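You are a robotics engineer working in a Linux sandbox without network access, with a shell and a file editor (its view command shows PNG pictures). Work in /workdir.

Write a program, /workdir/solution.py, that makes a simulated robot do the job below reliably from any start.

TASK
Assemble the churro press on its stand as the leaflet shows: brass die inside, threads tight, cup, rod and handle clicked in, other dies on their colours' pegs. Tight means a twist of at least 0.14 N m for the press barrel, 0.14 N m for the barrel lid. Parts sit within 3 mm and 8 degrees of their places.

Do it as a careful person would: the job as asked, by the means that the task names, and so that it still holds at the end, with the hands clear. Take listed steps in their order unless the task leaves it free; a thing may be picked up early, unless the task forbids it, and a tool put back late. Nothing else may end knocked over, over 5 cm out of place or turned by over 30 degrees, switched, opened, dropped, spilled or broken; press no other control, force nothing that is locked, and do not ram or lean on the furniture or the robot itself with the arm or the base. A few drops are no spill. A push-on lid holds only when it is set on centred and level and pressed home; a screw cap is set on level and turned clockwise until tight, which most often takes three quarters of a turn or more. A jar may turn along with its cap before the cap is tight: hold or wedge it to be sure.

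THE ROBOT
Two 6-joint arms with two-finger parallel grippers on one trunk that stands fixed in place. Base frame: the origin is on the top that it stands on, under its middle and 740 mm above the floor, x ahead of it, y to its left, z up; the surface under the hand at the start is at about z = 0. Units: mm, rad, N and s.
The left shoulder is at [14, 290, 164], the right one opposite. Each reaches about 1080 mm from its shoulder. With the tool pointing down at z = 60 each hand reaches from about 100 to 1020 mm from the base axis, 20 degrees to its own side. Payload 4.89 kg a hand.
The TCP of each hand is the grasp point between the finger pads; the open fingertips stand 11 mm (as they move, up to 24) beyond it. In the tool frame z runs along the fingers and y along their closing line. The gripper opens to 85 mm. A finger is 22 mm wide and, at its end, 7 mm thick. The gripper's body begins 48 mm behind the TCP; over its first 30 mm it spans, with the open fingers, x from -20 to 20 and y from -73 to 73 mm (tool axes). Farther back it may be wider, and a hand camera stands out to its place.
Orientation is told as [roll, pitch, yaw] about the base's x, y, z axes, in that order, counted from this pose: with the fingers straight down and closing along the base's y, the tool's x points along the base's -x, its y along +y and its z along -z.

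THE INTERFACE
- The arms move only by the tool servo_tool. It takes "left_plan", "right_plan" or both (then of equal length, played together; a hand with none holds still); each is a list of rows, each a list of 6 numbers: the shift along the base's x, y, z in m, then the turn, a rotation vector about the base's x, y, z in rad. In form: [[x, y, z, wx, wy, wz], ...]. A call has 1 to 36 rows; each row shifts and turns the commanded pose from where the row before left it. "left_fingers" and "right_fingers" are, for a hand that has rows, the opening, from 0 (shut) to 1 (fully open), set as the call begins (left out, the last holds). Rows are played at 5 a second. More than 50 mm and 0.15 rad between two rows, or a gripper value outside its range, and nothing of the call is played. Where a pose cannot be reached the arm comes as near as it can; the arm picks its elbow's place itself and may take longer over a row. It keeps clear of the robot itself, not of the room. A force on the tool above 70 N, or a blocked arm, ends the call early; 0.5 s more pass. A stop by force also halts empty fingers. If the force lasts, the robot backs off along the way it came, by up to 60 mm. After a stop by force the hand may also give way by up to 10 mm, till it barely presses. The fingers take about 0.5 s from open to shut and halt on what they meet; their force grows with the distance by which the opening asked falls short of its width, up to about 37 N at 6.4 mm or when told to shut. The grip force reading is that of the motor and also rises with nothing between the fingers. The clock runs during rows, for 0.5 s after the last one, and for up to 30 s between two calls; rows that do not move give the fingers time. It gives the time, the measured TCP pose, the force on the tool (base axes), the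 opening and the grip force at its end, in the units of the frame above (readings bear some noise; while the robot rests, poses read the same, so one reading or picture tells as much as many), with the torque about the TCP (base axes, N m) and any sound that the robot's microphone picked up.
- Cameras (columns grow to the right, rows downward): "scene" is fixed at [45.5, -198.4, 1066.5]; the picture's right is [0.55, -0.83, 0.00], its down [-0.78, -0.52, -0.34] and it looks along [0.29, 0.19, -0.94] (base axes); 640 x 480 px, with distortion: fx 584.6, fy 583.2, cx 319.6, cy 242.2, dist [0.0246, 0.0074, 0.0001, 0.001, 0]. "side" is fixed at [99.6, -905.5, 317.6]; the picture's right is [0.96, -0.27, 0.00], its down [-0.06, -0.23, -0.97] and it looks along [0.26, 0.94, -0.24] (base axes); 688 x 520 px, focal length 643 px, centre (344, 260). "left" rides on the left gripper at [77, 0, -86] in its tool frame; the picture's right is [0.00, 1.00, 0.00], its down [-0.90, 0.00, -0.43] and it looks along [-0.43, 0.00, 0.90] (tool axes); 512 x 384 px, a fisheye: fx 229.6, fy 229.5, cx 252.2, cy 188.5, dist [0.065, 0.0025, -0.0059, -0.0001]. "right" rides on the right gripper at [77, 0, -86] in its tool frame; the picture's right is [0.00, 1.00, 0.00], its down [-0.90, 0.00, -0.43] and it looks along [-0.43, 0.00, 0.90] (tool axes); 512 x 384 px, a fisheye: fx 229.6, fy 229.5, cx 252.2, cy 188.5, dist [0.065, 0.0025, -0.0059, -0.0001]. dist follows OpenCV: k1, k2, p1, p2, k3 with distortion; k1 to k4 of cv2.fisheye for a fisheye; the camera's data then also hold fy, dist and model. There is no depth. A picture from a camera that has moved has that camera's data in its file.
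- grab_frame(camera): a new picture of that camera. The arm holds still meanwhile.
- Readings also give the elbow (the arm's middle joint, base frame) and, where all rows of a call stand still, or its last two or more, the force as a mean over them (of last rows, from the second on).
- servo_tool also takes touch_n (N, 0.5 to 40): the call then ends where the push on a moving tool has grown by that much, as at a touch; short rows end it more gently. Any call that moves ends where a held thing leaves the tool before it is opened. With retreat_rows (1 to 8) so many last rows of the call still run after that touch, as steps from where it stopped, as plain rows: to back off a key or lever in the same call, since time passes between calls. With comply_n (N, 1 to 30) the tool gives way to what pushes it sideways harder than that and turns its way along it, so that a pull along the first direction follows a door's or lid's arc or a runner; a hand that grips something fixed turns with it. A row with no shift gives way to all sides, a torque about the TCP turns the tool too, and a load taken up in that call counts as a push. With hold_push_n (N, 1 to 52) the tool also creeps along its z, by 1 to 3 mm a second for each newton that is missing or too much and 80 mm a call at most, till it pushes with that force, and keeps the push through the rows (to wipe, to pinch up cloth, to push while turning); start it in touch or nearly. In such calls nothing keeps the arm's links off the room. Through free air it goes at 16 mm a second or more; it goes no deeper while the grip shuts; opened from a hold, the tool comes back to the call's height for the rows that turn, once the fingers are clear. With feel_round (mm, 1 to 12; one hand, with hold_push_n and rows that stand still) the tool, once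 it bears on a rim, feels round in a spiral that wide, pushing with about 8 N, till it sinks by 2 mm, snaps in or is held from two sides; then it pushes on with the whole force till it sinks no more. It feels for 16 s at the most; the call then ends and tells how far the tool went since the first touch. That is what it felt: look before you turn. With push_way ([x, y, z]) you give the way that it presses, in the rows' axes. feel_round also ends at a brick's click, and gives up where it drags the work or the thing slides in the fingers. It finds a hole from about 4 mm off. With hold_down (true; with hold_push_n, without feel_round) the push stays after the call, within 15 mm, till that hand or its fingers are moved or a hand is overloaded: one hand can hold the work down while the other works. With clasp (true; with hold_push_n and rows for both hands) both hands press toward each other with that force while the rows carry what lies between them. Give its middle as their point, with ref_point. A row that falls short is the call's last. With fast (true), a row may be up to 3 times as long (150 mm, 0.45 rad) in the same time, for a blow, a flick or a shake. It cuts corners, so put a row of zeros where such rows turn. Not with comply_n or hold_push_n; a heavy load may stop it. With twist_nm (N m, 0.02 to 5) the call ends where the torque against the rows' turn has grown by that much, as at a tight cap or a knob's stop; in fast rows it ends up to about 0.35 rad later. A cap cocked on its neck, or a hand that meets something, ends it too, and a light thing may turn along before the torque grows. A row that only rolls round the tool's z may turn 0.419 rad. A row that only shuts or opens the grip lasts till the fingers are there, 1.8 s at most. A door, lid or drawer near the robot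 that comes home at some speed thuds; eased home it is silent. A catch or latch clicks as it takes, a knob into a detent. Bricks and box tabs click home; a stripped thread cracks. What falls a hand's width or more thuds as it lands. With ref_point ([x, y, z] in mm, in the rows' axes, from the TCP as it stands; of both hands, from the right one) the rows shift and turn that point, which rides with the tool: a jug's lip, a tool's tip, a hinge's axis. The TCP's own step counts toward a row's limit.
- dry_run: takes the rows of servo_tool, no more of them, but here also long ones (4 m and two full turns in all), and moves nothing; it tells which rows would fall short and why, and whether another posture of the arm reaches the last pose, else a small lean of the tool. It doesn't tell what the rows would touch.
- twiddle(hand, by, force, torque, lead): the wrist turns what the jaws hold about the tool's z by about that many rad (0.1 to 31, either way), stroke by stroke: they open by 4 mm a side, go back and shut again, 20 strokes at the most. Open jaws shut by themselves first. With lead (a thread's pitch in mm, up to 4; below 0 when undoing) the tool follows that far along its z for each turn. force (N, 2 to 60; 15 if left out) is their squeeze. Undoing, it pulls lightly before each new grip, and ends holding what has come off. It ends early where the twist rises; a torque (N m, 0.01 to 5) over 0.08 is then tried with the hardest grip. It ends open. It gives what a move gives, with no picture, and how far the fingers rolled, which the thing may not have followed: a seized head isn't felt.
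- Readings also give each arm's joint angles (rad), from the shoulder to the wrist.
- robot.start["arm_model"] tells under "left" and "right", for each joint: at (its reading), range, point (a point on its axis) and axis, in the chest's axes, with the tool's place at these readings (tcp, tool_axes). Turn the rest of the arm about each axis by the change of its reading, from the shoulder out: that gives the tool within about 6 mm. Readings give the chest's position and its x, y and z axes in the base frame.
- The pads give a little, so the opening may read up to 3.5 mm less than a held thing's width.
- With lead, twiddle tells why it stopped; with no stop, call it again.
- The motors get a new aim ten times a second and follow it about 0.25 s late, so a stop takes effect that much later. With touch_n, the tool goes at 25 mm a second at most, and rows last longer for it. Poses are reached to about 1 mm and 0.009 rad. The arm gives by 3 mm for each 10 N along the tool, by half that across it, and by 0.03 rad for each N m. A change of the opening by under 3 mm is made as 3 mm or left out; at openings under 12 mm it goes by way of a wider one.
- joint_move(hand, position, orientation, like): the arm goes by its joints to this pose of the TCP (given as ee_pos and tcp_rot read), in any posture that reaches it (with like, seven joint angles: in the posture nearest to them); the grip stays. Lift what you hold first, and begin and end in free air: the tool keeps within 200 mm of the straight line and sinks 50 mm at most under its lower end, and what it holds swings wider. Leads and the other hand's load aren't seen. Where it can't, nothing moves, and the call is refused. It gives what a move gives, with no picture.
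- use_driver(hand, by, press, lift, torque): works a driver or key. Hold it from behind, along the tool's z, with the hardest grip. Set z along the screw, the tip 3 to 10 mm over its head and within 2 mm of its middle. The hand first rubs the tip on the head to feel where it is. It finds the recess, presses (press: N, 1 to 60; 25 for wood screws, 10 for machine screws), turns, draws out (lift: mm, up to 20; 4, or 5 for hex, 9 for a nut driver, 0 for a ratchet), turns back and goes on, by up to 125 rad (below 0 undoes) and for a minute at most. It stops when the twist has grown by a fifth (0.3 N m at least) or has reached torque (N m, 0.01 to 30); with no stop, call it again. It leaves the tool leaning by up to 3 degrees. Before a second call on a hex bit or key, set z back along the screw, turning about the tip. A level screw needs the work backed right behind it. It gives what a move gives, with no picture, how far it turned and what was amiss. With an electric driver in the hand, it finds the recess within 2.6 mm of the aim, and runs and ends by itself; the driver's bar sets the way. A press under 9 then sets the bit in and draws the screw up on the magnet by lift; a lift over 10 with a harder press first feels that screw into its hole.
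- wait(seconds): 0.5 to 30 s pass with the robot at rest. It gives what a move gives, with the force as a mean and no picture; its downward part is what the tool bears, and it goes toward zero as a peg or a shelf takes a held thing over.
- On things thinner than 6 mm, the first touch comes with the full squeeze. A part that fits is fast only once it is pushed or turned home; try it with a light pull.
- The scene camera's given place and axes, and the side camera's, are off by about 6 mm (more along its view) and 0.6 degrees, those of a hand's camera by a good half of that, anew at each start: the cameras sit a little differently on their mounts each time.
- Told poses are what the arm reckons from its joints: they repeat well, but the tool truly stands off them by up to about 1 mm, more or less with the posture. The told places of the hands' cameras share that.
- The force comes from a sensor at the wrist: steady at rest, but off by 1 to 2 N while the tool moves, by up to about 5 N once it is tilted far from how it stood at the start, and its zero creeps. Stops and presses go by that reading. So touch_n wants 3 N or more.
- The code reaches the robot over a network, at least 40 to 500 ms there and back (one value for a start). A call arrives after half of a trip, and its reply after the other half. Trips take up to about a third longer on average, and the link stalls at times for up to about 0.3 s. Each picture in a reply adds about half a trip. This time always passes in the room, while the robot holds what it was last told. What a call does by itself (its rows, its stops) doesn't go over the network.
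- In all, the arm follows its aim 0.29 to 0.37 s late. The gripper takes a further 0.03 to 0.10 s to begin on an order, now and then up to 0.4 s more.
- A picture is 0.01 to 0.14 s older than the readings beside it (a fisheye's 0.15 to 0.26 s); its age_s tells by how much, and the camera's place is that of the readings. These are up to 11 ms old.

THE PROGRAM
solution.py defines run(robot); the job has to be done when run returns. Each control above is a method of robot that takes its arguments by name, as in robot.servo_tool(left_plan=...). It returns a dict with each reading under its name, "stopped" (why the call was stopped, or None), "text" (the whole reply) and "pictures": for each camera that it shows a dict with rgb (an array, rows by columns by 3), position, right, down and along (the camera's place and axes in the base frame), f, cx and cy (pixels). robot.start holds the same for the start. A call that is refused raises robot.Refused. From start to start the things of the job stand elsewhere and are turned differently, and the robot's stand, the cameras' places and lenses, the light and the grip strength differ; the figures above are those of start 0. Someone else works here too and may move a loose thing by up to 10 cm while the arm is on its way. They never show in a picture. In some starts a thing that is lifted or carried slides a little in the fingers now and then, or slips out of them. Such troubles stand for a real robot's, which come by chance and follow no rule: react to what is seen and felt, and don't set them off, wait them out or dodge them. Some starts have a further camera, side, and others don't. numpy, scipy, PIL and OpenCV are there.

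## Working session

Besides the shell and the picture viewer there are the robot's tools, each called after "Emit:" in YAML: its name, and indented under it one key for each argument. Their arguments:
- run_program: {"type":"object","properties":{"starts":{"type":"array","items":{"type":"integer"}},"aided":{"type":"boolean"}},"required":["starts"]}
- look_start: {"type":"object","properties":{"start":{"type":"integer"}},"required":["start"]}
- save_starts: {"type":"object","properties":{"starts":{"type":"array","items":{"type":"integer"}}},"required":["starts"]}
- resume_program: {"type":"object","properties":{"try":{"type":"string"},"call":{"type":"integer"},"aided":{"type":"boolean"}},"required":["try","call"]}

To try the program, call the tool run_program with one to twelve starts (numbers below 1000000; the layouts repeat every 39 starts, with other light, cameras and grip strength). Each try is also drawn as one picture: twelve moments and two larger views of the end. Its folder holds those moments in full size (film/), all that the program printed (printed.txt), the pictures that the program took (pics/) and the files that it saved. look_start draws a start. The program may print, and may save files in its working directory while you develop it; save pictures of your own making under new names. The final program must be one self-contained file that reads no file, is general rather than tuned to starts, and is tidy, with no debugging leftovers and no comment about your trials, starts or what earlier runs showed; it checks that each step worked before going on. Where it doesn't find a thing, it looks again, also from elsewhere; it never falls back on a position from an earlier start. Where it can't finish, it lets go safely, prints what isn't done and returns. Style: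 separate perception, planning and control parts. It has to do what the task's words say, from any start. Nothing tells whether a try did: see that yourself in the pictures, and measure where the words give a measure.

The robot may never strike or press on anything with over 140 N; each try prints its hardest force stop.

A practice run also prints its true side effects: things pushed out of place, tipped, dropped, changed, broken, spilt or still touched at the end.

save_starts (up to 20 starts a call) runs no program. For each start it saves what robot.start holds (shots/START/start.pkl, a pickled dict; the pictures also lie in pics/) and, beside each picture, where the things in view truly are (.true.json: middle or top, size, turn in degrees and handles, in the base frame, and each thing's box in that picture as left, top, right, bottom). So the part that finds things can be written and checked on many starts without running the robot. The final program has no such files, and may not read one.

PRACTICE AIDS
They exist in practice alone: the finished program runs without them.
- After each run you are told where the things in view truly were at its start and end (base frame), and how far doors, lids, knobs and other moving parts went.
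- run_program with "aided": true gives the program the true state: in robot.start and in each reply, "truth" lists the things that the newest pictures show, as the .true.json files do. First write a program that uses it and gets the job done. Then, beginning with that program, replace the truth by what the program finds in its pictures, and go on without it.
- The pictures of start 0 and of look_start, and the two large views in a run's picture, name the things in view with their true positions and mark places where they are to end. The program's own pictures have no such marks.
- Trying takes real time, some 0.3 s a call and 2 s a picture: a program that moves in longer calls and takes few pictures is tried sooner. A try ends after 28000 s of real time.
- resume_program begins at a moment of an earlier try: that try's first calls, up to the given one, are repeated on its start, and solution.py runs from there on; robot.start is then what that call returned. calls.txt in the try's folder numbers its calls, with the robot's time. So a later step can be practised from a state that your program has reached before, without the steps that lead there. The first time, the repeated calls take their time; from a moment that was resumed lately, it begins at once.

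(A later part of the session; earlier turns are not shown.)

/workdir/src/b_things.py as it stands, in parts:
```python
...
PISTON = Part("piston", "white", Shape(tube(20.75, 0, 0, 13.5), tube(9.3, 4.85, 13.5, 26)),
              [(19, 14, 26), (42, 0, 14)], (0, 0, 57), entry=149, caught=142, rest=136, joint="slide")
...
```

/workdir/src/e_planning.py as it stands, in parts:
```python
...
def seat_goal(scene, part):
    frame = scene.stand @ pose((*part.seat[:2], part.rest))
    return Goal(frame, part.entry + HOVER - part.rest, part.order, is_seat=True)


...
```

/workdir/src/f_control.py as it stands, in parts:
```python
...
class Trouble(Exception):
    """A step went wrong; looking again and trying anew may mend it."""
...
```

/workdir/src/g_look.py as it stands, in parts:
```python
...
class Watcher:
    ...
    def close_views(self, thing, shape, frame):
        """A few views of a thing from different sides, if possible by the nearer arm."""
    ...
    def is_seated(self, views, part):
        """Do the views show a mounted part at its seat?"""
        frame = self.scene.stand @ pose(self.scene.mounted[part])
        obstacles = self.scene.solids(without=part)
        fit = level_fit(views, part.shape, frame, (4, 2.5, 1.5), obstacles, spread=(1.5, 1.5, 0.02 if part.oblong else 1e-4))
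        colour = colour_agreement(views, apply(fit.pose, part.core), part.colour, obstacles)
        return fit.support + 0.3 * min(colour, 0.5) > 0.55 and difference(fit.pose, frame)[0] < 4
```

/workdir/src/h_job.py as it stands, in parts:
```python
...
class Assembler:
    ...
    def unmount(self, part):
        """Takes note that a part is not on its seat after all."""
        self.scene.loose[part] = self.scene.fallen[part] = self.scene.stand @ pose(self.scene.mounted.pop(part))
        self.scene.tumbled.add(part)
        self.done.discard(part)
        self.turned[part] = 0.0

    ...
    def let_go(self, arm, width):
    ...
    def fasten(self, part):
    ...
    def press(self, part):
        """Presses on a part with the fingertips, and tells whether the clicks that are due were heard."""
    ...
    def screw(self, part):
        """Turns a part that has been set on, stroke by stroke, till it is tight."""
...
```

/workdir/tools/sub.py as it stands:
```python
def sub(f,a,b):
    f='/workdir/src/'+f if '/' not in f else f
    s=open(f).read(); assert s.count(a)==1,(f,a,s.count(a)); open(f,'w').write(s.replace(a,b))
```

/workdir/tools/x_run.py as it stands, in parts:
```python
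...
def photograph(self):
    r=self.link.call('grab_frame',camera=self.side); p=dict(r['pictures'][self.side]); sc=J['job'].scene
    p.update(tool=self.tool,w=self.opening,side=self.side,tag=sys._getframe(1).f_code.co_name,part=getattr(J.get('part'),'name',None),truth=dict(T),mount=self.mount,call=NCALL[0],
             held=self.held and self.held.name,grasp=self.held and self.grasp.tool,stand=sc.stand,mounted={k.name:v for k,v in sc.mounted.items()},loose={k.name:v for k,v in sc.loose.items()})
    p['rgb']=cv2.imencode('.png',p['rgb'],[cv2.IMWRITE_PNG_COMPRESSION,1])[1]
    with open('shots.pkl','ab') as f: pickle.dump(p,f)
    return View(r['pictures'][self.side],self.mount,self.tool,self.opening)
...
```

```bash
cd /workdir; cat src/f_control.py src/g_look.py
```

```text
# ============================================================================
# Control
# ============================================================================

STILL = [0.0] * 6
AXIAL_STIFFNESS, LATERAL_STIFFNESS = 3.3, 6.7   # N/mm


class Trouble(Exception):
    """A step went wrong; looking again and trying anew may mend it."""


class Link:
    """The robot's newest readings, and how many joints were heard to click in and not to come out again."""

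    def __init__(self, robot):
        self.robot, self.readings, self.clicks = robot, dict(robot.start), 0

    def call(self, control, **arguments):
        try:
            reply = getattr(self.robot, control)(**arguments)
        except self.robot.Refused as refusal:
            raise Trouble(f"{control} was refused: {refusal}") from refusal
        self.readings.update(reply)
        heard = str(reply.get("heard"))
        self.clicks += heard.count("snap") + heard.count("click") - heard.count("pop")
        return reply


def row_between(start, goal):
    return [*((goal[:3, 3] - start[:3, 3]) / 1000).tolist(), *turn_vector(goal[:3, :3] @ start[:3, :3].T).tolist()]


def rows_along(tools, pace, turn_pace=0.13):
    """Rows of servo_tool through the poses, at pace mm or turn_pace rad a row."""
    rotations = Rotation.from_matrix(tools[:, :3, :3])
    effort = np.maximum(np.linalg.norm(np.diff(tools[:, :3, 3], axis=0), axis=1) / pace,
                        (rotations[1:] * rotations[:-1].inv()).magnitude() / turn_pace)
    clock = np.append(0, np.cumsum(effort + 1e-9))
    ticks = np.linspace(0, clock[-1], int(np.ceil(clock[-1])) + 1)
    marks = pose(np.column_stack([np.interp(ticks, clock, column) for column in tools[:, :3, 3].T]),
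                 Slerp(clock, rotations)(ticks).as_matrix())
    return [row_between(a, b) for a, b in zip(marks, marks[1:])]


class Arm:
    """One arm with its gripper, wrist sensor and camera."""

    def __init__(self, link, side):
        self.link, self.side = link, side
        shoulder = link.readings["arm_model"][side]["point"][0]
        self.base = np.array(link.readings["chest position"]) + shoulder @ np.array(link.readings["chest axes"])
        self.home = pose((450, np.sign(self.base[1]) * 450, 320), tool_rotation(0, 0.3))
        self.aim, self.other = self.tool, None
        self.mount = invert(self.tool) @ told_pose(link.readings["pictures"][side])
        self.zero = np.zeros(6)
        self.held, self.grasp, self.load_views = None, None, []

    def reading(self, name):
        return np.array(self.link.readings[f"{self.side}_{name}"], float)

    @property
    def tool(self):
        return pose(self.reading("ee_pos"), Rotation.from_euler("xyz", self.reading("tcp_rot")).as_matrix() @ TOOL_DOWN)

    @property
    def opening(self):
        return float(np.clip(self.reading("grip_width"), 0, FULL_OPENING))

    @property
    def force(self):
        return self.reading("contact_force") - self.zero[:3]

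    @property
    def twist(self):
        return self.reading("wrist_torque")[2] - self.zero[5]

    @property
    def roll(self):
        return float(Posture(self.base, self.aim).roll)

    @property
    def load(self):
        """The pose of the held part."""
        return self.tool @ invert(self.grasp.tool)

    def regard(self, load):
        """Takes note that the held part truly is at this pose."""
        self.grasp = Grasp(invert(load) @ self.tool, self.grasp.width)

    @property
    def is_empty(self):
        """Have the fingers, told to shut, met each other?"""
        return self.opening < 3

    def spans(self, width):
        return width - 5 < self.opening < width + 3

    def body(self, tool):
        posture = Posture(self.base, tool)
        balls = zip(posture.spheres(self.opening), posture.shoulder_spheres())
        return Spheres(*(np.concatenate(column) for column in balls)), pose()

    def travel_cost(self, tools):
        return (0.05 * np.abs(Posture(self.base, tools).roll - self.roll)
                + np.linalg.norm(tools[:, :3, 3] - self.aim[:3, 3], axis=1) / 2000)

    def play(self, rows, **options):
        """Plays the rows and tells why they were stopped, if they were."""
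        for first in range(0, len(rows), 36):
            batch = rows[first:first + 36]
            stopped = self.link.call("servo_tool", **{f"{self.side}_plan": batch}, **options)["stopped"]
            if stopped or "hold_push_n" in options:
                self.aim = self.tool
            else:
                for row in batch:
                    self.aim = pose(self.aim[:3, 3] + 1000 * np.array(row[:3]), turn(row[3:]) @ self.aim[:3, :3])
            if stopped:
                return stopped
        return None

    def follow(self, tools, pace, rest=0):
        stopped = self.play(rows_along(np.concatenate([[self.aim], tools]), pace) + [STILL] * rest)
        if stopped:
            raise Trouble(f"the {self.side} arm was stopped: {stopped}")

    def move(self, goal, pace=20, rest=0):
        self.follow([goal], pace, rest)

    def settle(self, goal, way):
        """Comes to goal along way; the last step makes up for what the arm fell short before."""
        for back in (4, 0):
            self.move(shifted(goal, -back * way), 12, rest=1)
            self.aim = self.tool

    def can_follow(self, tools):
        marks = [self.aim, *(tools[k] for k in np.unique(np.linspace(0, len(tools) - 1, 14).astype(int)))]
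        rows = [row_between(a, b) for a, b in zip(marks, marks[1:])]
        try:
            return "fall short" not in self.link.call("dry_run", **{f"{self.side}_plan": rows})["text"]
        except Trouble:
            return False

    def travel(self, goal, bodies, then=()):
        """Goes to goal by a free way, if there is one and the poses in then can be reached from it."""
        load = self.grasp.load(self.held) if self.held else np.zeros((0, 3))
        bodies = [*bodies, self.other.body(self.other.tool)]
        for legs in itertools.islice(Router(self.base, self.aim, goal, self.opening, load, bodies).routes(), 4):
            if self.can_follow(np.concatenate([*legs, [goal, *then]])):
                for leg in legs:
                    sinking = leg[-1][2, 3] < leg[0][2, 3] - 1 and leg is legs[-1]
                    self.follow(leg, 25 if self.held or sinking else 38, rest=2 * (leg is legs[-1]))
                return True
        return False

    def set_opening(self, opening):
        self.play([STILL] * 3, **{f"{self.side}_fingers": float(np.clip(opening / FULL_OPENING, 0, 1))})

    def tare(self):
        self.play([STILL] * 2)
        self.zero = np.append(self.reading("contact_force"), self.reading("wrist_torque"))

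    def touch(self, goal, force=4.0, pace=2.5):
        """Creeps towards goal and tells whether something stopped the hand."""
        return bool(self.play(rows_along(np.stack([self.aim, goal]), pace) + [STILL], touch_n=force))

    def give_way(self, least=2.0, axes=(1, 1, 1)):
        """Yields along the given base axes till the hand is pushed by less than least."""
        for _ in range(4):
            force = self.force * axes
            if norm(force) < least:
                break
            along = self.aim[:3, 2] * (force @ self.aim[:3, 2])
            step = along / AXIAL_STIFFNESS + (force - along) / LATERAL_STIFFNESS
            self.play([[*(np.clip(step * axes, -15, 15) / 1000).tolist(), 0.0, 0.0, 0.0], STILL, STILL])
        self.aim = self.tool

    def hop(self, spot):
        """Lifts the hand a little, and sets it down in the pose spot, at whatever height it touches."""
        up = shifted(self.aim, Z * 3.5)
        over = shifted(spot, Z * (up[2, 3] - spot[2, 3]))
        rows = [row_between(self.aim, up), *rows_along(np.stack([up, over]), 15), *[[0.0, 0.0, -0.0022, 0.0, 0.0, 0.0]] * 4]
        self.play(rows + [STILL], touch_n=3.0)

    def nestle(self, bottom):
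        """Pushes down lightly and yields to all sides, so that a chamfer leads the held part in, down to bottom."""
        for _ in range(4):
            height = self.load[2, 3]
            self.play([STILL] * 10, hold_push_n=6, push_way=[0, 0, -1], comply_n=1)
            if not bottom < self.load[2, 3] < height - 0.8:
                break
        if self.load[2, 3] < bottom - 1:
            self.move(shifted(self.aim, Z * (bottom - self.load[2, 3])), pace=5, rest=1)

    def push_home(self, clicks, limit, travel):
        """Pushes down step by step till so many joints in all have clicked in."""
        start = self.tool[2, 3]
        for _ in range(30):
            if self.link.clicks >= clicks or self.force[2] > limit or start - self.tool[2, 3] > travel:
                break
            if self.play([[0.0, 0.0, -0.0012, 0.0, 0.0, 0.0], STILL, STILL]):
                break

    def twist_about(self, point, angle, pace, twist):
        """Turns about the upright through point under a light push, and tells whether the twist stopped it."""
        steps = [pose(point) @ spin(a) @ pose(-point) @ self.aim for a in np.linspace(0, angle, int(abs(angle) / pace) + 2)]
        rows = [row_between(a, b) for a, b in zip(steps, steps[1:])]
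        return bool(self.play(rows, hold_push_n=4, push_way=[0, 0, -1], twist_nm=twist))

    def tighten(self, twist):
        """Turns on in small steps till the twist is reached, and tells whether it was."""
        for _ in range(30):
            if self.twist > twist:
                return True
            if self.roll < 0.03 - Posture.ROLL_LIMIT:
                break
            self.play([[0.0, 0.0, 0.0, 0.0, 0.0, -0.0105], STILL, STILL])
        return False

    def photograph(self):
        picture = self.link.call("grab_frame", camera=self.side)["pictures"][self.side]
        return View(picture, self.mount, self.tool, self.opening)


# ============================================================================
# Looking about
# ============================================================================

UNSEEN = [(Shape(box((-100, 800), (-700, 700), (0, 145))), pose()), (Shape(box((560, 800), (-400, 400), (0, 265))), pose())]
SURVEY_POSES = (((450, 450, 320), 0.3), ((440, 170, 300), 0.15), ((270, 130, 290), 0.45), ((330, 380, 290), 0.6))
SURVEY_SHIFTS = ((0, 0, 0), (-50, -60, 40), (60, 40, 60))
CALIBRATION_POSES = ((-1.5, 0, 190, 25), (0, -0.35, 190, -10), (0, 0, 190, 25), (1.5, 0.35, 180, 50))


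class Watcher:
    """Takes the hand cameras to where they see a thing, and keeps the scene up to date."""

    def __init__(self, arms, scene):
        self.arms, self.scene, self.first_views = arms, scene, []

    def obstacles(self):
        return self.scene.obstacles() + (UNSEEN if self.scene.beyond is None else [])

    def park(self, arm):
        if norm(arm.aim[:3, 3] - arm.home[:3, 3]) > 5 and not arm.travel(arm.home, self.obstacles()):
            arm.move(shifted(arm.aim, Z * np.clip(400 - arm.aim[2, 3], 0, 80)))
            if not arm.travel(arm.home, self.obstacles()):
                raise Trouble(f"the {arm.side} arm finds no way back")

    def go(self, arm, tool, then=()):
        """Takes the arm to a pose, with the other one out of the way, and tells whether it could."""
        self.park(arm.other)
        return arm.travel(tool, self.obstacles(), then)

    def overview(self, shift=(0, 0, 0)):
        """Views of the whole table, by arm."""
        views = {arm: [] for arm in self.arms}
        for arm in self.arms:
            self.park(arm)
            arm.set_opening(FULL_OPENING)
            for position, pitch in SURVEY_POSES:
                position = np.add(position, shift) * (1, np.sign(arm.base[1]), 1)
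                if self.go(arm, pose(position, tool_rotation(0, pitch))):
                    views[arm].append(arm.photograph())
        return views

    def survey(self):
        """Finds the stand, calibrates the cameras on it, and then finds everything else."""
        scene = self.scene
        for arm in self.arms:
            arm.move(shifted(arm.aim, Z * max(340 - arm.aim[2, 3], 0)), 30)
        for shift in SURVEY_SHIFTS:
            own = self.overview(shift)
            views = sum(own.values(), [])
            scene.stand = find_stand(views, scene)
            if scene.stand is not None:
                break
        else:
            raise Trouble("the stand is not to be seen")
        find_furnishings(views, scene)
        find_parts(views, scene, PARTS)
        for arm in self.arms[::-1]:
            self.calibrate(arm, own[arm])
        find_furnishings(views, scene)
        find_parts(views, scene, PARTS)
        self.first_views = views

    def calibrate(self, arm, views):
        centre = self.scene.stand[:3, 3]
        for yaw, pitch, height, offset in CALIBRATION_POSES:
            yaw += bearing(centre - arm.base) / 2
            for share in (1, 0.6):
                tool = pose(centre + offset * heading(share * yaw) + height * Z, tool_rotation(share * yaw, pitch))
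                if stands_free(self.scene, arm, tool) and self.go(arm, tool):
                    views = [*views, arm.photograph()]
                    break
        arm.mount, stand = calibrate(views, arm.mount, self.scene.stand)
        self.scene.stand = shifted(stand, -Z * stand[2, 3])

    def close_views(self, thing, shape, frame):
        """A few views of a thing from different sides, if possible by the nearer arm."""
        views, count = [], 3 if thing in self.scene.tumbled else 2
        for arm in sorted(self.arms, key=lambda arm: norm(arm.base - frame[:3, 3])):
            for _ in range(count - len(views)):
                for tool in plan_views(self.scene, arm, thing, shape, frame, views)[:5]:
                    self.park(arm.other)
                    if arm.opening < FULL_OPENING - 3:
                        arm.set_opening(FULL_OPENING)
                    if self.go(arm, tool):
                        views.append(arm.photograph())
                        break
        return views

    def missed(self, views, middle):
        """The loose parts near middle that the views show to be gone from their places."""
        gone = []
        for part, frame in self.scene.loose.items():
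            obstacles = nearby(self.scene.solids(without=part), frame[:3, 3])
            showing = [view for view in views if view.sees(apply(frame, part.core), obstacles).mean() > 0.8]
            if showing and norm(frame[:3, 3] - middle) < 160:
                if edge_agreement(showing, part.shape, frame, obstacles, grid(3, 1)).max() < 0.2:
                    gone.append(part)
        return gone

    def locate(self, part):
        """Brings the pose of a loose part up to date: by close views, and by a search where it has gone."""
        scene = self.scene
        if part in scene.loose and self.inspect(part, scene.loose[part]):
            return
        for shift in SURVEY_SHIFTS:
            self.search(shift)
            if any(self.inspect(part, places[part]) for places in (scene.loose, scene.fallen) if part in places):
                return
            scene.tumbled.add(part)
        raise Trouble("it is not to be seen")

    def inspect(self, part, frame):
        """Looks closely for a part around a pose, and again where it turns out to be; tells whether it was found."""
        scene = self.scene
        for _ in range(3):
            middle, others = apply(frame, part.shape.middle), {p: place for p, place in scene.loose.items() if p is not part}
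            views = self.close_views(part, part.shape, frame)
            if views:
                find_parts(views, scene, {part, *self.missed(views, middle)}, least=0.3, centre=middle, half=(170, 170))
                scene.loose = {**others, **scene.loose}
            if not views or part not in scene.loose:
                break
            frame = scene.loose[part]
            if norm(apply(frame, part.shape.middle) - middle) < 25:
                return True
        self.doubt(part, frame)
        return False

    def doubt(self, part, frame):
        """Forgets where a part was thought to be, so that it is searched for anew."""
        self.scene.loose.pop(part, None)
        self.scene.doubted[part].append(frame[:3, 3])

    def search(self, shift=(0, 0, 0)):
        """Looks over the whole table for the stand and the parts that are not mounted."""
        scene, known = self.scene, dict(self.scene.loose)
        views = sum(self.overview(shift).values(), [])
        for view in views:
            view.before = next((first for first in self.first_views if is_near(first.tool, view.tool, 5, 0.05)), None)
        scene.witnesses, stand = views, find_stand(views, scene)
        if stand is not None:
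            scene.stand = stand
        find_parts(views, scene, [part for part in PARTS if part not in scene.mounted])
        scene.loose = {**known, **scene.loose}

    def confirm(self, arm, part):
        """Corrects the place of a loose part by this arm's own camera, and tells whether it is still there."""
        view, frame = arm.photograph(), self.scene.loose[part]
        obstacles = nearby(self.scene.solids(without=part), frame[:3, 3])
        fit = level_fit([view], part.shape, frame, (5, 3, 2, 1.5), obstacles, spread=(2, 2, 1e-4))
        offsets = grid(24, 1.5)
        agreement, aside = edge_agreement([view], part.shape, fit.pose, obstacles, offsets), np.hypot(*offsets.T[:2]) > 3.1
        if fit.support < 0.3 or difference(fit.pose, frame)[0] > 4 or agreement[~aside].max() < 0.9 * agreement[aside].max():
            return False
        self.scene.loose[part] = fit.pose
        return True

    def check_hold(self, arm, view):
        """Corrects the grasp by what the camera shows of the held part."""
        arm.regard(find_held(view, arm.held, arm.load))
        if arm.held is CUP and len(arm.load_views) < 2:
            self.check_foot(arm, view)

    def check_foot(self, arm, view):
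        """Corrects the turn of the held cup, by this view and the earlier ones since it was gripped."""
        arm.load_views.append(view)
        arm.regard(arm.load @ spin(find_foot(arm.load_views, invert(arm.grasp.tool))))

    def check_press(self, arm, view):
        """Corrects the stand's pose by this arm's own camera."""
        scene = self.scene
        hiding = [(arm.held.shape, arm.load)] if arm.held else []
        fit = Fit([view], scene.press(), lambda x: shifted(scene.stand @ spin(x[3]), x[:3]), (3, 3, 3, 0.02),
                  (6, 4, 2.5, 1.5, 1.5), hiding)
        stand = fit.pose if fit.support > 0.35 else find_stand([view], scene, centre=scene.stand[:3, 3], half=(240, 240))
        if stand is None:
            self.search()
            raise Trouble("the stand is not where it was")
        scene.stand = shifted(stand, -Z * stand[2, 3])

    def is_seated(self, views, part):
        """Do the views show a mounted part at its seat?"""
        frame = self.scene.stand @ pose(self.scene.mounted[part])
        obstacles = self.scene.solids(without=part)
        fit = level_fit(views, part.shape, frame, (4, 2.5, 1.5), obstacles, spread=(1.5, 1.5, 0.02 if part.oblong else 1e-4))
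        colour = colour_agreement(views, apply(fit.pose, part.core), part.colour, obstacles)
        return fit.support + 0.3 * min(colour, 0.5) > 0.55 and difference(fit.pose, frame)[0] < 4
```

```bash
cd /workdir; cat src/h_job.py; cat tools/xb.sh; cat tools/sub.py; cat tools/final.py
```

```text
# ============================================================================
# The job
# ============================================================================

ATTEMPTS, PATIENCE = 12, 1200.0   # for each part; s
THREAD_PITCH, LEAST_TURN, TIGHT = 3.0, 7.0, 0.32   # mm, rad, N m
# For the parts that click in: the opening and the height on the part at which the fingertips press on it.
PRESSING = {CUP: (16, 24), ROD: (0, 135), HANDLE: (0, 22)}


class Assembler:
    """Takes each part in turn to its seat, and mends what goes wrong on the way."""

    def __init__(self, robot):
        self.link, self.scene = Link(robot), Scene()
        self.arms = [Arm(self.link, "left"), Arm(self.link, "right")]
        self.arms[0].other, self.arms[1].other = self.arms[::-1]
        self.watcher = Watcher(self.arms, self.scene)
        self.done, self.failed_grips, self.misses, self.clicks_due = set(), [], 0, 0
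        self.turned = {part: 0.0 for part in PARTS}

    def holder(self):
        return next((arm for arm in self.arms if arm.held), None)

    def mount(self, part):
        """Gets a part onto its seat and fastens it; tells whether that worked."""
        self.misses, self.clicks_due, began = 0, self.link.clicks + 1, self.link.readings["clock"]
        for _ in range(ATTEMPTS):
            try:
                if part not in self.scene.mounted:
                    self.set_on(self.holder() or self.fetch(part))
                if part not in self.done:
                    self.fasten(part)
                return True
            except Trouble as trouble:
                print(f"{part.name}: {trouble}")
                self.note_losses()
            if self.link.readings["clock"] > began + PATIENCE:
                break
        return False

    def note_losses(self):
        """Takes note of a part that has slipped out of the fingers."""
        arm, scene = self.holder(), self.scene
        if arm:
            arm.play([STILL] * 4)
        if arm and arm.is_empty:
            part, load, arm.held = arm.held, arm.load, None
            seat = seat_goal(scene, part).frame
            aside = norm((load - seat)[:2, 3])
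            if part is PISTON and aside < 4:   # it has gone down the barrel, and the rod's click will bear that out
                scene.mounted[part] = part.seat
                self.done.add(part)
            else:
                scene.fallen[part] = seat if aside < 45 else dropped(scene, part, load)
                scene.tumbled.add(part)

    def unmount(self, part):
        """Takes note that a part is not on its seat after all."""
        self.scene.loose[part] = self.scene.fallen[part] = self.scene.stand @ pose(self.scene.mounted.pop(part))
        self.scene.tumbled.add(part)
        self.done.discard(part)
        self.turned[part] = 0.0

    def fetch(self, part):
        """Picks a part up in a grasp that suits its seat, if need be after resting it elsewhere."""
        for _ in range(4):
            self.watcher.locate(part)
            goal, picks = plan_fetch(self.scene, self.arms, part)
            arm = self.pick(part, goal, picks)
            if goal.is_seat:
                return arm
            self.put_down(arm, goal)
        raise Trouble("it cannot be turned the right way up")

    def has_failed(self, tool):
        return any(is_near(tool, other, 15, 0.4) for other in self.failed_grips)

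    def pick(self, part, goal, picks):
        scene, tried = self.scene, []
        for arm, grasp in sorted(picks, key=lambda pick: self.has_failed(scene.loose[part] @ pick[1].tool)):
            target = scene.loose[part] @ grasp.tool
            if len(tried) > 10 or any(other is arm and difference(target, tool)[1] < 0.3 for other, tool in tried):
                continue
            tried.append((arm, target))
            if can_carry(scene, arm, part, grasp, goal):
                self.watcher.park(arm.other)
                arm.set_opening(grasp.approach_opening)
                if self.watcher.go(arm, backed(target, APPROACH), then=[target]):
                    break
        else:
            self.watcher.doubt(part, scene.loose[part])
            raise Trouble("there is no way to grip it")
        if not self.watcher.confirm(arm, part):
            self.failed_grips.append(target)
            raise Trouble("it has moved")
        target = scene.loose[part] @ grasp.tool
        self.grip(arm, target, grasp.width, grasp.approach_opening)
        scene.take(part)
        off = invert(target) @ arm.tool
        arm.held = part
        arm.grasp = Grasp(grasp.tool @ pose(off[:3, 3] * (1, 0, 1), turn(turn_vector(off[:3, :3]) * Y)), grasp.width)
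        arm.move(shifted(arm.aim, Z * 30), pace=6, rest=1)
        arm.load_views, view = [], arm.photograph()
        if part is CUP:
            self.watcher.check_foot(arm, view)
        return arm

    def grip(self, arm, target, width, opening):
        """Feels the way in to target and closes the fingers there."""
        arm.settle(backed(target, 35), target[:3, 2])
        arm.tare()
        if arm.touch(target, force=5, pace=3.5):
            arm.give_way()
        if difference(arm.tool, target)[0] < 3.5:
            arm.set_opening(0)
            if arm.spans(width):
                return
            arm.set_opening(opening)
        arm.move(backed(target, APPROACH))
        self.failed_grips.append(target)
        raise Trouble("the fingers did not close on it")

    def hover(self, arm, goal_of):
        """Brings the held part right over its goal, going by what the camera shows there."""
        part = arm.held
        for _ in range(4):
            goal = goal_of()
            for frame in plan_places(self.scene, arm, arm.grasp, goal, part)[:6]:
                tool = frame @ arm.grasp.tool
                if self.watcher.go(arm, shifted(tool, Z * goal.rise), then=[tool]):
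                    break
            else:
                return None
            if goal.is_seat and part.oblong:
                arm.move(arm.aim @ pose(30 * Y), pace=12, rest=2)   # it would hide its seat
            view = arm.photograph()
            self.watcher.check_hold(arm, view)
            if goal.is_seat:
                self.watcher.check_press(arm, view)
            frame = goal_of().frame @ invert(goal.frame) @ frame
            if is_near(tool, frame @ arm.grasp.tool, 5, 0.05):
                arm.settle(shifted(frame @ arm.grasp.tool, Z * (goal.rise - HOVER / 2)), -Z)
                return frame
        raise Trouble("it does not stay in place over its goal")

    def let_go(self, arm, width):
        arm.give_way(least=2.5)
        arm.held = None
        for play in (9, 4):   # the fingers may be wedged against something beside the part
            arm.set_opening(width + play)
            arm.tare()
            if not arm.touch(backed(arm.aim, 12), force=8, pace=5):
                break
            arm.give_way()
        arm.move(backed(arm.aim, APPROACH - 12), rest=2)

    def put_down(self, arm, goal=None):
        """Rests the held part on a free place."""
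        part = arm.held
        for goal in itertools.chain([goal] if goal else [], resting_goals(self.scene, part, arm.aim[:3, 3], spots=5)):
            frame = self.hover(arm, lambda: goal)
            if frame is not None:
                arm.tare()
                arm.touch(shifted(frame @ arm.grasp.tool, -Z * 8))
                self.scene.loose[part] = arm.load
                if frame[2, 2] < 0.5 and part is not BARREL:
                    self.scene.tumbled.add(part)
                self.let_go(arm, arm.grasp.width)
                return
        raise Trouble("there is no place to put it down")

    def set_on(self, arm):
        """Lowers the held part onto its seat, pushes it home if it snaps in, and lets go."""
        part, scene = arm.held, self.scene
        frame = self.hover(arm, lambda: seat_goal(scene, part))
        if frame is None:
            self.put_down(arm)
            raise Trouble("it has to be gripped in another way")
        above = arm.aim
        if not self.lower(arm, frame):
            arm.move(shifted(arm.aim, Z * (above[2, 3] - arm.aim[2, 3])), pace=6)
            self.misses += 1
            if self.misses % 2 == 0:
                self.put_down(arm)
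            raise Trouble("it does not go onto its seat")
        if part in (ROD, HANDLE):
            arm.push_home(self.clicks_due, limit=40, travel=9)
        scene.mounted[part] = np.append(part.seat[:2], part.rest if part.joint == "thread" else part.seat[2])
        if part.joint in ("loose", "slide") or part.joint == "snap" and self.link.clicks >= self.clicks_due:
            self.done.add(part)
        self.let_go(arm, arm.grasp.width)
        if part.joint == "loose" and not self.watcher.is_seated([arm.photograph()], part):
            if not self.watcher.is_seated(self.watcher.close_views(part, part.shape, frame), part):
                self.unmount(part)
                raise Trouble("it does not sit on its seat")

    def lower(self, arm, frame):
        """Lowers the held part till it rests at frame, feeling for the way where it catches."""
        part, centre = arm.held, frame @ arm.grasp.tool
        bottom = frame[2, 3] - (0 if part.joint == "slide" else 6)
        across = turn(Z * bearing(centre[:3, 1]))[:, 1::-1]

        def sink():
            arm.touch(shifted(arm.aim, Z * (bottom - arm.load[2, 3])))

        def twist(angle):
            arm.twist_about(arm.load[:3, 3], angle, 0.02, 0.15)

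        searches = [partial(arm.hop, shifted(centre, across @ offset)) for offset in search_pattern(min(8 + 12 * self.misses, 32))]
        if part is CUP:
            searches[4:4] = [partial(arm.hop, centre), *(partial(twist, angle) for angle in (-0.2, 0.4, 0.55, -1.5))]
        arm.tare()
        for search in [sink, *searches]:
            height = arm.load[2, 3]
            search()
            if search is not sink and arm.load[2, 3] < height - 4:
                sink()
            if arm.load[2, 3] > min(part.caught, part.rest + 2):
                arm.nestle(bottom)
            if arm.is_empty:
                raise Trouble("it slipped out of the fingers")
            if arm.load[2, 3] < part.caught:
                return True
        return False

    def fasten(self, part):
        if part.joint == "thread":
            self.screw(part)
        elif not self.press(part):
            self.misses += 1
            if self.misses % 2 == 0:
                self.unmount(part)
            raise Trouble("it does not click in")
        self.done.add(part)

    def secure(self):
        """Presses on the handle, and so on all the click joints below it, if one was heard to come out."""
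        self.clicks_due = len(PRESSING)
        for _ in range(2):
            if self.link.clicks < self.clicks_due:
                self.press(HANDLE)

    def press(self, part):
        """Presses on a part with the fingertips, and tells whether the clicks that are due were heard."""
        opening, height = PRESSING[part]
        top = part.seat + Z * height
        point = apply(self.scene.stand, top)
        for arm, tool in plan_pressing(self.scene, self.arms, point, opening)[:6]:
            self.watcher.park(arm.other)
            arm.set_opening(opening)
            if self.watcher.go(arm, backed(tool, 35), then=[tool]):
                break
        else:
            raise Trouble("there is no way to press it in")
        self.watcher.check_press(arm, arm.photograph())
        tool = shifted(tool, apply(self.scene.stand, top) - point)
        arm.settle(backed(tool, 14), -Z)
        arm.tare()
        arm.touch(backed(tool, -5))
        arm.push_home(self.clicks_due, limit=50, travel=6)
        arm.move(backed(tool, APPROACH), pace=10)
        return self.link.clicks >= self.clicks_due

    def screw(self, part):
        """Turns a part that has been set on, stroke by stroke, till it is tight."""
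        scene, width = self.scene, part.bands[0][0]
        for stroke, arm, tool in plan_screwing(scene, self.arms, part):
            self.watcher.park(arm.other)
            arm.set_opening(width + 14)
            if self.watcher.go(arm, backed(tool, APPROACH), then=[tool]):
                break
        else:
            raise Trouble("there is no way to turn it")
        stand = scene.stand
        self.watcher.check_press(arm, arm.photograph())
        tool = shifted(tool, scene.stand[:3, 3] - stand[:3, 3])
        self.grip(arm, tool, width, width + 14)
        for _ in range(int(28 / stroke) + 1):
            arm.give_way(least=2, axes=(1, 1, 0))
            roll = arm.roll
            tight = arm.twist_about(arm.aim[:3, 3], -stroke, 0.14, 0.2) and arm.tighten(TIGHT)
            if tight and self.turned[part] + roll - arm.roll < LEAST_TURN:
                arm.twist_about(arm.aim[:3, 3], roll - arm.roll, 0.14, 0.7)   # it is cocked on its thread
                tight = False
            self.turned[part] += roll - arm.roll
            if tight:
                self.let_go(arm, width)
                scene.mounted[part] = part.seat
                return
            arm.give_way(least=2)
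            arm.set_opening(width + 10)
            sunk = min(THREAD_PITCH * self.turned[part] / (2 * np.pi), part.rest - part.seat[2])
            start = pose(np.append(arm.aim[:2, 3], tool[2, 3] - sunk), tool[:3, :3])
            arm.follow(line(arm.base, arm.aim, start)[1:], pace=10, rest=2)
            arm.tare()
            arm.set_opening(0)
        self.let_go(arm, width)
        self.unmount(part)
        raise Trouble("its thread does not take")

    def finish(self):
        """Leaves the hands empty and clear of the work."""
        for arm in self.arms:
            try:
                if arm.held:
                    self.put_down(arm)
                self.watcher.park(arm)
            except Trouble as trouble:
                print(trouble)


def run(robot):
    job = Assembler(robot)
    try:
        job.watcher.survey()
        for part in PARTS:
            if not job.mount(part):
                break
            if part is HANDLE:
                job.secure()
    except Trouble as trouble:
        print(trouble)
    job.finish()
    missing = [part.name for part in PARTS if part not in job.done]
    if HANDLE in job.done and job.link.clicks < len(PRESSING):
        missing.append("a click that came undone")
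    print("Not done: " + ", ".join(missing) if missing else "The churro press is assembled.")
#!/bin/bash
# builds a traced program: all of src, the dev helpers, then the arguments as lines
cd /workdir; cat src/*.py tools/x_dev.py tools/x_run.py > solution.py; for l in "$@"; do echo "$l" >> solution.py; done; python3 -m py_compile solution.py
def sub(f,a,b):
    f='/workdir/src/'+f if '/' not in f else f
    s=open(f).read(); assert s.count(a)==1,(f,a,s.count(a)); open(f,'w').write(s.replace(a,b))
exec(open('/workdir/tools/lib.py').read())
NAME={p:k for k,p in TRUE_NAMES.items()}
for run in sys.argv[1:]:
    run=os.path.basename(run); S=shots(run); T=S[-1]['truth']
    if 'marble stand' not in T: continue
    st=true_pose(T['marble stand']); out=[]
    for p in PARTS:
        t=T[NAME[p]]; d=apply(invert(st),np.array(t['centre'],float))-(p.seat+p.shape.middle)
        if norm(d[:2])>1.5 or abs(d[2])>1.1 or 3<t['tilt']<177: out.append(f"{short(p)} {np.round(d,1)} t{t['tilt']}")
    print(run,' | '.join(out))
```

```bash
cd /workdir; cp -r src old/src_028; cat > /tmp/e1.py <<'EOF'
exec(open('/workdir/tools/sub.py').read())
sub('h_job.py','''            if part is PISTON and aside < 4:   # it has gone down the barrel, and the rod's click will bear that out
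                scene.mounted[part] = part.seat
                self.done.add(part)
            else:
''','''            if aside < {"slide": 4, "loose": 45}.get(part.joint, 0):   # it may have dropped into place
                scene.mounted[part] = part.seat
            else:
''')
sub('h_job.py','''        if part.joint in ("loose", "slide") or part.joint == "snap" and self.link.clicks >= self.clicks_due:
            self.done.add(part)
        self.let_go(arm, arm.grasp.width)
        if part.joint == "loose" and not self.watcher.is_seated([arm.photograph()], part):
            if not self.watcher.is_seated(self.watcher.close_views(part, part.shape, frame), part):
                self.unmount(part)
                raise Trouble("it does not sit on its seat")
''','''        if part.joint == "snap" and self.link.clicks >= self.clicks_due:
            self.done.add(part)
        self.let_go(arm, arm.grasp.width)
        if part.joint == "loose" and self.watcher.is_seated([arm.photograph()], part):
            self.done.add(part)
''')
sub('h_job.py','''    def fasten(self, part):
        if part.joint == "thread":
            self.screw(part)
        elif not self.press(part):
''','''    def fasten(self, part):
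        """Makes sure of a part that has been set on; the piston is borne out by the rod's click."""
        if part.joint == "thread":
            self.screw(part)
        elif part.joint == "loose":
            views = self.watcher.close_views(part, part.shape, seat_goal(self.scene, part).frame)
            if not self.watcher.is_seated(views, part):
                self.unmount(part)
                raise Trouble("it does not sit on its seat")
        elif part.joint == "snap" and not self.press(part):
''')
sub('g_look.py','''            scene.tumbled.add(part)
        raise Trouble("it is not to be seen")
''','''            scene.tumbled.add(part)
        scene.doubted[part] = []
        raise Trouble("it is not to be seen")
''')
EOF
python3 /tmp/e1.py; cat tools/x_dev.py tools/x_run.py tools/x_drop2.py; cat tools/tr.sh
```

```text
# ---- development helpers (never part of the final program)
import pickle, time
np.set_printoptions(precision=2,suppress=True,linewidth=200)
TRUE_NAMES={'nozzle cup':CUP,'brass churro die':BRASS_DIE,'press barrel':BARREL,'piston':PISTON,'piston rod':ROD,'barrel lid':LID,'buffer ring':RING,'cross handle':HANDLE}
TRUE_NAMES.update({f'{p.colour} churro die':p for p in SPARE_DIES})
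def true_key(t): return t['name']+(str(int(t['size'][2])) if 'board' in t['name'] else '')
def true_pose(t):
    c=np.array(t['centre'],float); yaw=np.radians(t['yaw'])
    R=turn(Z*yaw)
    if t['tilt']>45: R=R@turn(Y*np.radians(t['tilt']))
    return pose(c,R)@pose([0,0,-t['size'][2]/2])
def true_scene(T,scene=None):
    scene=scene or Scene(); scene.boards=[]; scene.fixtures=[(MAST,pose())]; scene.clutter=[]
    for k,t in T.items():
        if 'size' not in t: continue
        P=true_pose(t)
        if k in TRUE_NAMES: scene.loose[TRUE_NAMES[k]]=P
        elif 'board' in k: scene.boards.append(P)
        elif 'stand' in k: scene.stand=P
        elif 'leaflet' in k:
            F=P@spin(np.pi/2)@pose([-96.5,0,0]); scene.fixtures+=[(LEAFLET,F),(LEAFLET_FACE,F@LEAFLET_SLOPE)]
        elif 'basin' in k: scene.clutter.append((Shape(Prism((145,110),10,0,115)),P))
    return scene
def short(part): return part.name.split()[0 if 'die' in part.name else -1]
def err(part,F,t):
    c=apply(F,part.shape.middle); tilt=np.degrees(np.arccos(np.clip(F[2,2],-1,1)))
    s=f"{norm((c-t['centre'])[:2]):.1f}/{c[2]-t['centre'][2]:.1f}/t{tilt-t['tilt']:.0f}"
    return s
BY={p.name:p for p in PARTS}
def load_state(S,sc,job=None):
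    sc.stand,sc.boards=S['stand'],S['boards']; sc.fixtures=[(MAST,pose())]+([(LEAFLET,S['leaflet']),(LEAFLET_FACE,S['leaflet']@LEAFLET_SLOPE)] if S['leaflet'] is not None else [])
    A=[Area.__new__(Area) for _ in range(2)]
    for a,v in zip(A,S['areas']): a.__dict__.update(v)
    sc.holders=[(HOLDER,f) for f in S.get('holders',[])]
    sc.clutter,sc.beyond=[(A[0],pose())],A[1]
    sc.loose={BY[k]:v for k,v in S['loose'].items()}; sc.mounted={BY[k]:v for k,v in S['mounted'].items()}; sc.tumbled={BY[k] for k in S['tumbled']}
    if job:
        job.done={BY[k] for k in S['done']}; job.link.clicks=len(job.done&set(PRESSING)); T.update(S['T']); NCALL[0]=S['call']
        for a,m,aim in zip(job.arms,S['mounts'],S['aims']): a.mount=m; a.aim=aim
    return sc

# ---- tracing (development only)
import sys, os, traceback
T={}; SHOTS=[]; LOG=open('trace.txt','w',buffering=1); CALLS=open('rows.txt','w',buffering=1); J={}; NAME={p:k for k,p in TRUE_NAMES.items()}; NCALL=[0]
def say(*a):
    print(f"{NCALL[0]:4d} {J['job'].link.readings['clock']:6.0f}" if 'job' in J else '',*a,file=LOG)
_print=print
def print(*a,**k):
    _print(*a,**k)
    if 'file' not in k: say('!!',*a)
def take_truth(L):
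    for t in L or ():
        k=true_key(t); held=[a.held for a in J['job'].arms] if 'job' in J else []
        if k in T and 'size' in t and norm(np.subtract(t['centre'],T[k]['centre']))>4 and J.get('part') is not TRUE_NAMES.get(k,0): say('MOVED',k,T[k]['centre'],t['centre'])
        T[k]=t
_call=Link.call
def call(self,control,**a):
    NCALL[0]+=1
    r=_call(self,control,**a); take_truth(r.get('truth'))
    if control=='servo_tool':
        s='left' if 'left_plan' in a else 'right'; R=self.readings
        _print(NCALL[0],R['clock'],s[0],len(a[s+'_plan']),{k:v for k,v in a.items() if 'plan' not in k} or '',R[s+'_ee_pos'],R[s+'_tcp_rot'],'F',R[s+'_contact_force'],'T',R[s+'_wrist_torque'],'w',R[s+'_grip_width'],(r['stopped'] or '')[:90],r.get('heard') or '',r['text'][-160:].replace('\n',' ') if 'feel_round' in a else '',file=CALLS)
        if r.get('heard'): say('   heard',r['heard'])
    elif control=='dry_run' and 'fall short' in r['text']: say('   dry:',r['text'][:200].replace('\n',' '))
    return r
Link.call=call
def photograph(self):
    r=self.link.call('grab_frame',camera=self.side); p=dict(r['pictures'][self.side]); sc=J['job'].scene
    p.update(tool=self.tool,w=self.opening,side=self.side,tag=sys._getframe(1).f_code.co_name,part=getattr(J.get('part'),'name',None),truth=dict(T),mount=self.mount,call=NCALL[0],
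             held=self.held and self.held.name,grasp=self.held and self.grasp.tool,stand=sc.stand,mounted={k.name:v for k,v in sc.mounted.items()},loose={k.name:v for k,v in sc.loose.items()})
    p['rgb']=cv2.imencode('.png',p['rgb'],[cv2.IMWRITE_PNG_COMPRESSION,1])[1]
    with open('shots.pkl','ab') as f: pickle.dump(p,f)
    return View(r['pictures'][self.side],self.mount,self.tool,self.opening)
Arm.photograph=photograph
def after(owner,name,fn):
    g=owner if isinstance(owner,dict) else None
    f=g[name] if g else getattr(owner,name)
    def w(*a,**k):
        t=time.process_time(); r=f(*a,**k)
        try: s=fn(r,*a,**k)
        except Exception as e: s='trace error '+repr(e)
        if s is not None: say(name,s,f'[{time.process_time()-t:.0f}s]' if time.process_time()-t>3 else '')
        return r
    if g: g[name]=w
    else: setattr(owner,name,w)
def terr(part,F):
    if NAME[part] not in T: return ''
    t=T[NAME[part]]; d=apply(F,part.shape.middle)-t['centre']
    s=f"d{np.round(d,1)} tilt {np.degrees(np.arccos(np.clip(F[2,2],-1,1))):.1f}/{t['tilt']}"
    if part.order: s+=f" yaw {np.degrees(wrap(bearing(F[:3,0])-np.radians(t['yaw']),2*np.pi/part.order)):.1f}"
    return s
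def serr(F):
    if 'marble stand' not in T: return ''
    t=T['marble stand']; return f"d{np.round(F[:2,3]-t['centre'][:2],1)} yaw {np.degrees(wrap(bearing(F[:3,0])-np.radians(t['yaw']))):.1f}"
def seat_off(part):
    if NAME[part] not in T: return ''
    t=T[NAME[part]]; return f"true off {np.round(np.subtract(t['centre'],apply(true_pose(T['marble stand']),part.seat+part.shape.middle)),1)} tilt {t['tilt']}"
def st(a): return f"{a.side} F{np.round(a.force,1)} tw {a.twist:.2f} w {a.opening:.1f}"+(f" foot {a.load[2,3]:.1f}" if a.held else '')
G=globals()
after(Watcher,'survey',lambda r,w: serr(w.scene.stand)+f' boards {len(w.scene.boards)} fix {len(w.scene.fixtures)} | '+' | '.join(f"{short(p)} {w.scene.ratings[p]:.2f} {err(p,w.scene.loose[p],T[NAME[p]]) if NAME[p] in T else ''}" if p in w.scene.loose else short(p)+' NONE' for p in PARTS))
after(Watcher,'search',lambda r,w,shift=0: ' | '.join(f"{short(p)} {w.scene.ratings[p]:.2f} {err(p,w.scene.loose[p],T[NAME[p]]) if NAME[p] in T else ''}" for p in w.scene.loose))
after(Watcher,'missed',lambda r,*a: [p.name for p in r] or None)
after(Watcher,'locate',lambda r,w,p: f"{p.name} {w.scene.ratings[p]:.2f} at {np.round(w.scene.loose[p][:3,3])} {terr(p,w.scene.loose[p])}")
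after(Watcher,'confirm',lambda r,w,a,p: f"{r} {a.side} {terr(p,w.scene.loose[p])}")
after(G,'plan_fetch',lambda r,sc,arms,p: f"seat {r[0].is_seat} n {len(r[1])}"+(f" {r[1][0][0].side} w {r[1][0][1].width} lean {np.degrees(lean(sc.loose[p]@r[1][0][1].tool)):.0f}/{np.degrees(lean(r[0].frame@r[1][0][1].tool)):.0f} tcp {np.round(r[1][0][1].tool[:3,3],1)}" if r[1] else ''))
after(G,'find_held',lambda r,v,p,e: f"plan {terr(p,e)}"+(f" SLID {np.round(apply(invert(v.tool),apply(r,p.shape.middle))-apply(invert(v.tool),apply(e,p.shape.middle)),1)} rot {np.degrees(difference(r,e)[1]):.1f} fit {terr(p,r)}" if r is not e else ''))
after(Watcher,'check_foot',lambda r,w,a,v: terr(CUP,a.load))
after(G,'can_carry',lambda r,sc,a,*b: None if r else a.side+' False')
after(Watcher,'check_press',lambda r,w,a,v: serr(w.scene.stand))
after(Watcher,'is_seated',lambda r,w,v,p: f"{r} {seat_off(p)}")
after(Watcher,'doubt',lambda r,w,p,f: p.name)
after(Watcher,'inspect',lambda r,w,p,f: None if r else 'False '+(f'{w.scene.ratings[p]:.2f} '+terr(p,w.scene.loose[p]) if p in w.scene.loose else ''))
after(Arm,'hop',lambda r,a,spot: f"{np.round(spot[:2,3],1)} {st(a)}")
after(Arm,'nestle',lambda r,a,b: f"{np.round(a.tool[:2,3],1)} {st(a)}")
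after(Assembler,'hover',lambda r,j,a,g: f"{r is not None} lean {np.degrees(lean(a.tool)):.0f} {seat_off(a.held)}")
after(Assembler,'grip',lambda r,j,a,t,w,o: st(a)+f" off {np.round(a.tool[:3,3]-t[:3,3],1)}")
after(Assembler,'put_down',lambda r,*a: 'done')
after(Assembler,'screw',lambda r,j,p: seat_off(p))
after(Assembler,'press',lambda r,j,p: f'{r} {p.name} '+seat_off(p))
after(Arm,'touch',lambda r,a,*b,**k: f"{r} {st(a)}" if r or a.held else None)
after(Arm,'push_home',lambda r,a,*b,**k: f"{a.link.clicks} {st(a)}")
after(Arm,'twist_about',lambda r,a,p,ang,*b,**k: f"{r} {ang:.2f} roll {a.roll:.2f} z {a.tool[2,3]:.1f} {st(a)}")
after(Arm,'tighten',lambda r,a,*b,**k: f"{r} roll {a.roll:.2f} {st(a)}")
after(Arm,'travel',lambda r,a,goal,*b,**k: None if r else f"no route {a.side} {np.round(a.aim[:3,3])} -> {np.round(goal[:3,3])}")
_init=Assembler.__init__
def init(self,robot): _init(self,robot); J['job']=self; take_truth(robot.start.get('truth'))
Assembler.__init__=init
def dump_state(job):
    sc=job.scene; n=lambda d:{k.name:v for k,v in d.items()}
    pickle.dump(dict(call=NCALL[0],holders=[f for _,f in sc.holders],stand=sc.stand,boards=sc.boards,leaflet=sc.fixtures[1][1] if len(sc.fixtures)>1 else None,areas=[vars(sc.clutter[0][0]),vars(sc.beyond)],loose=n(sc.loose),mounted=n(sc.mounted),tumbled=[p.name for p in sc.tumbled],done=[p.name for p in job.done],mounts=[a.mount for a in job.arms],aims=[a.aim for a in job.arms],T=T),open(f"state_{short(J['part'])}.pkl",'wb'))
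_mount=Assembler.mount
def mount(self,part):
    if part in self.done and RESUME: return True
    J['part']=part; dump_state(self); say('=====',part.name,f'cpu {time.process_time():.0f}'); r=_mount(self,part)
    if part.name==os.environ.get('STOP',STOP): raise Trouble('stop for today')
    return r
Assembler.mount=mount
STOP=RESUME=None
_survey=Watcher.survey
def survey(self):
    if not RESUME: return _survey(self)
    load_state(pickle.load(open(RESUME,'rb')),self.scene,J['job'])
Watcher.survey=survey

_routes=Router.routes
def routes(self):
    t=time.process_time()
    for legs in _routes(self):
        if time.process_time()-t>0.5 or self.care<1: say('   route',sys._getframe(1).f_code.co_name,'care',self.care,f'{time.process_time()-t:.1f}s',[np.round(l[-1][:3,3]).astype(int).tolist() for l in legs])
        yield legs
Router.routes=routes
after(Assembler,'note_losses',lambda r,j: None)
_locate=Watcher.locate
def locate(self,part):
    try: return _locate(self,part)
    finally:
        t=T.get(NAME[part])
        if t and part in self.scene.tumbled: say('   truly',t['centre'],'yaw',t['yaw'],'tilt',t['tilt'])
Watcher.locate=locate

# ---- practice only: lets parts fall once on their way, then goes on with the job
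import re
START=int(re.search(r'start(\d+)',os.getcwd()).group(1)) if 'start' in os.getcwd() else 0
RNG=np.random.default_rng(START+1000); DROPS=set()
_follow=Arm.follow
def follow(self,tools,pace,rest=0):
    if self.held and J.get('budget') is not None:
        tools=np.array(tools); P=np.vstack([self.aim[:3,3],tools[:,:3,3]]); run=np.cumsum(np.linalg.norm(np.diff(P,axis=0),axis=1))
        if run[-1]>J['budget']:
            k=int(np.searchsorted(run,J['budget'])); J['budget']=None
            _follow(self,tools[:k+1],pace,0); say('DROP',self.held.name,np.round(self.load[:3,3]))
            self.play([STILL]*3,**{self.side+'_fingers':min((self.grasp.width+5)/85,1)}); self.set_opening(0)
            raise Trouble('let fall')
        J['budget']-=run[-1]
    _follow(self,tools,pace,rest)
Arm.follow=follow
_pick=Assembler.pick
def pick(self,part,goal,picks):
    arm=_pick(self,part,goal,picks)
    if part in DROPS:
        DROPS.discard(part); J['budget']=RNG.uniform(0.55,1.15)*norm(goal.frame[:3,3]+Z*goal.rise-arm.load[:3,3])
    return arm
Assembler.pick=pick
SEAT_DROPS=set()
_hover=Assembler.hover
def hover(self,arm,goal_of):
    r=_hover(self,arm,goal_of)
    if r is not None and arm.held in SEAT_DROPS and goal_of().is_seat:
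        SEAT_DROPS.discard(arm.held); arm.move(shifted(arm.aim,heading(RNG.uniform(0,6.28))*RNG.uniform(0,1)**2*14+Z*7),rest=2); say('DROP at seat',arm.held.name,seat_off(arm.held))
        arm.play([STILL]*3,**{arm.side+'_fingers':min((arm.grasp.width+5)/85,1)}); arm.move(shifted(arm.aim,Z*25)); arm.set_opening(0)
        raise Trouble('let fall')
    return r
Assembler.hover=hover
#!/bin/bash
# compact trace
grep -v -E "confirm True|plan_fetch seat True n [1-9]|find_held plan [^S]*$|heard|twist_about False -[345]|is_seated True|grip (left|right)" /workdir/runs/$1/trace.txt | cut -c1-${2:-170}
```

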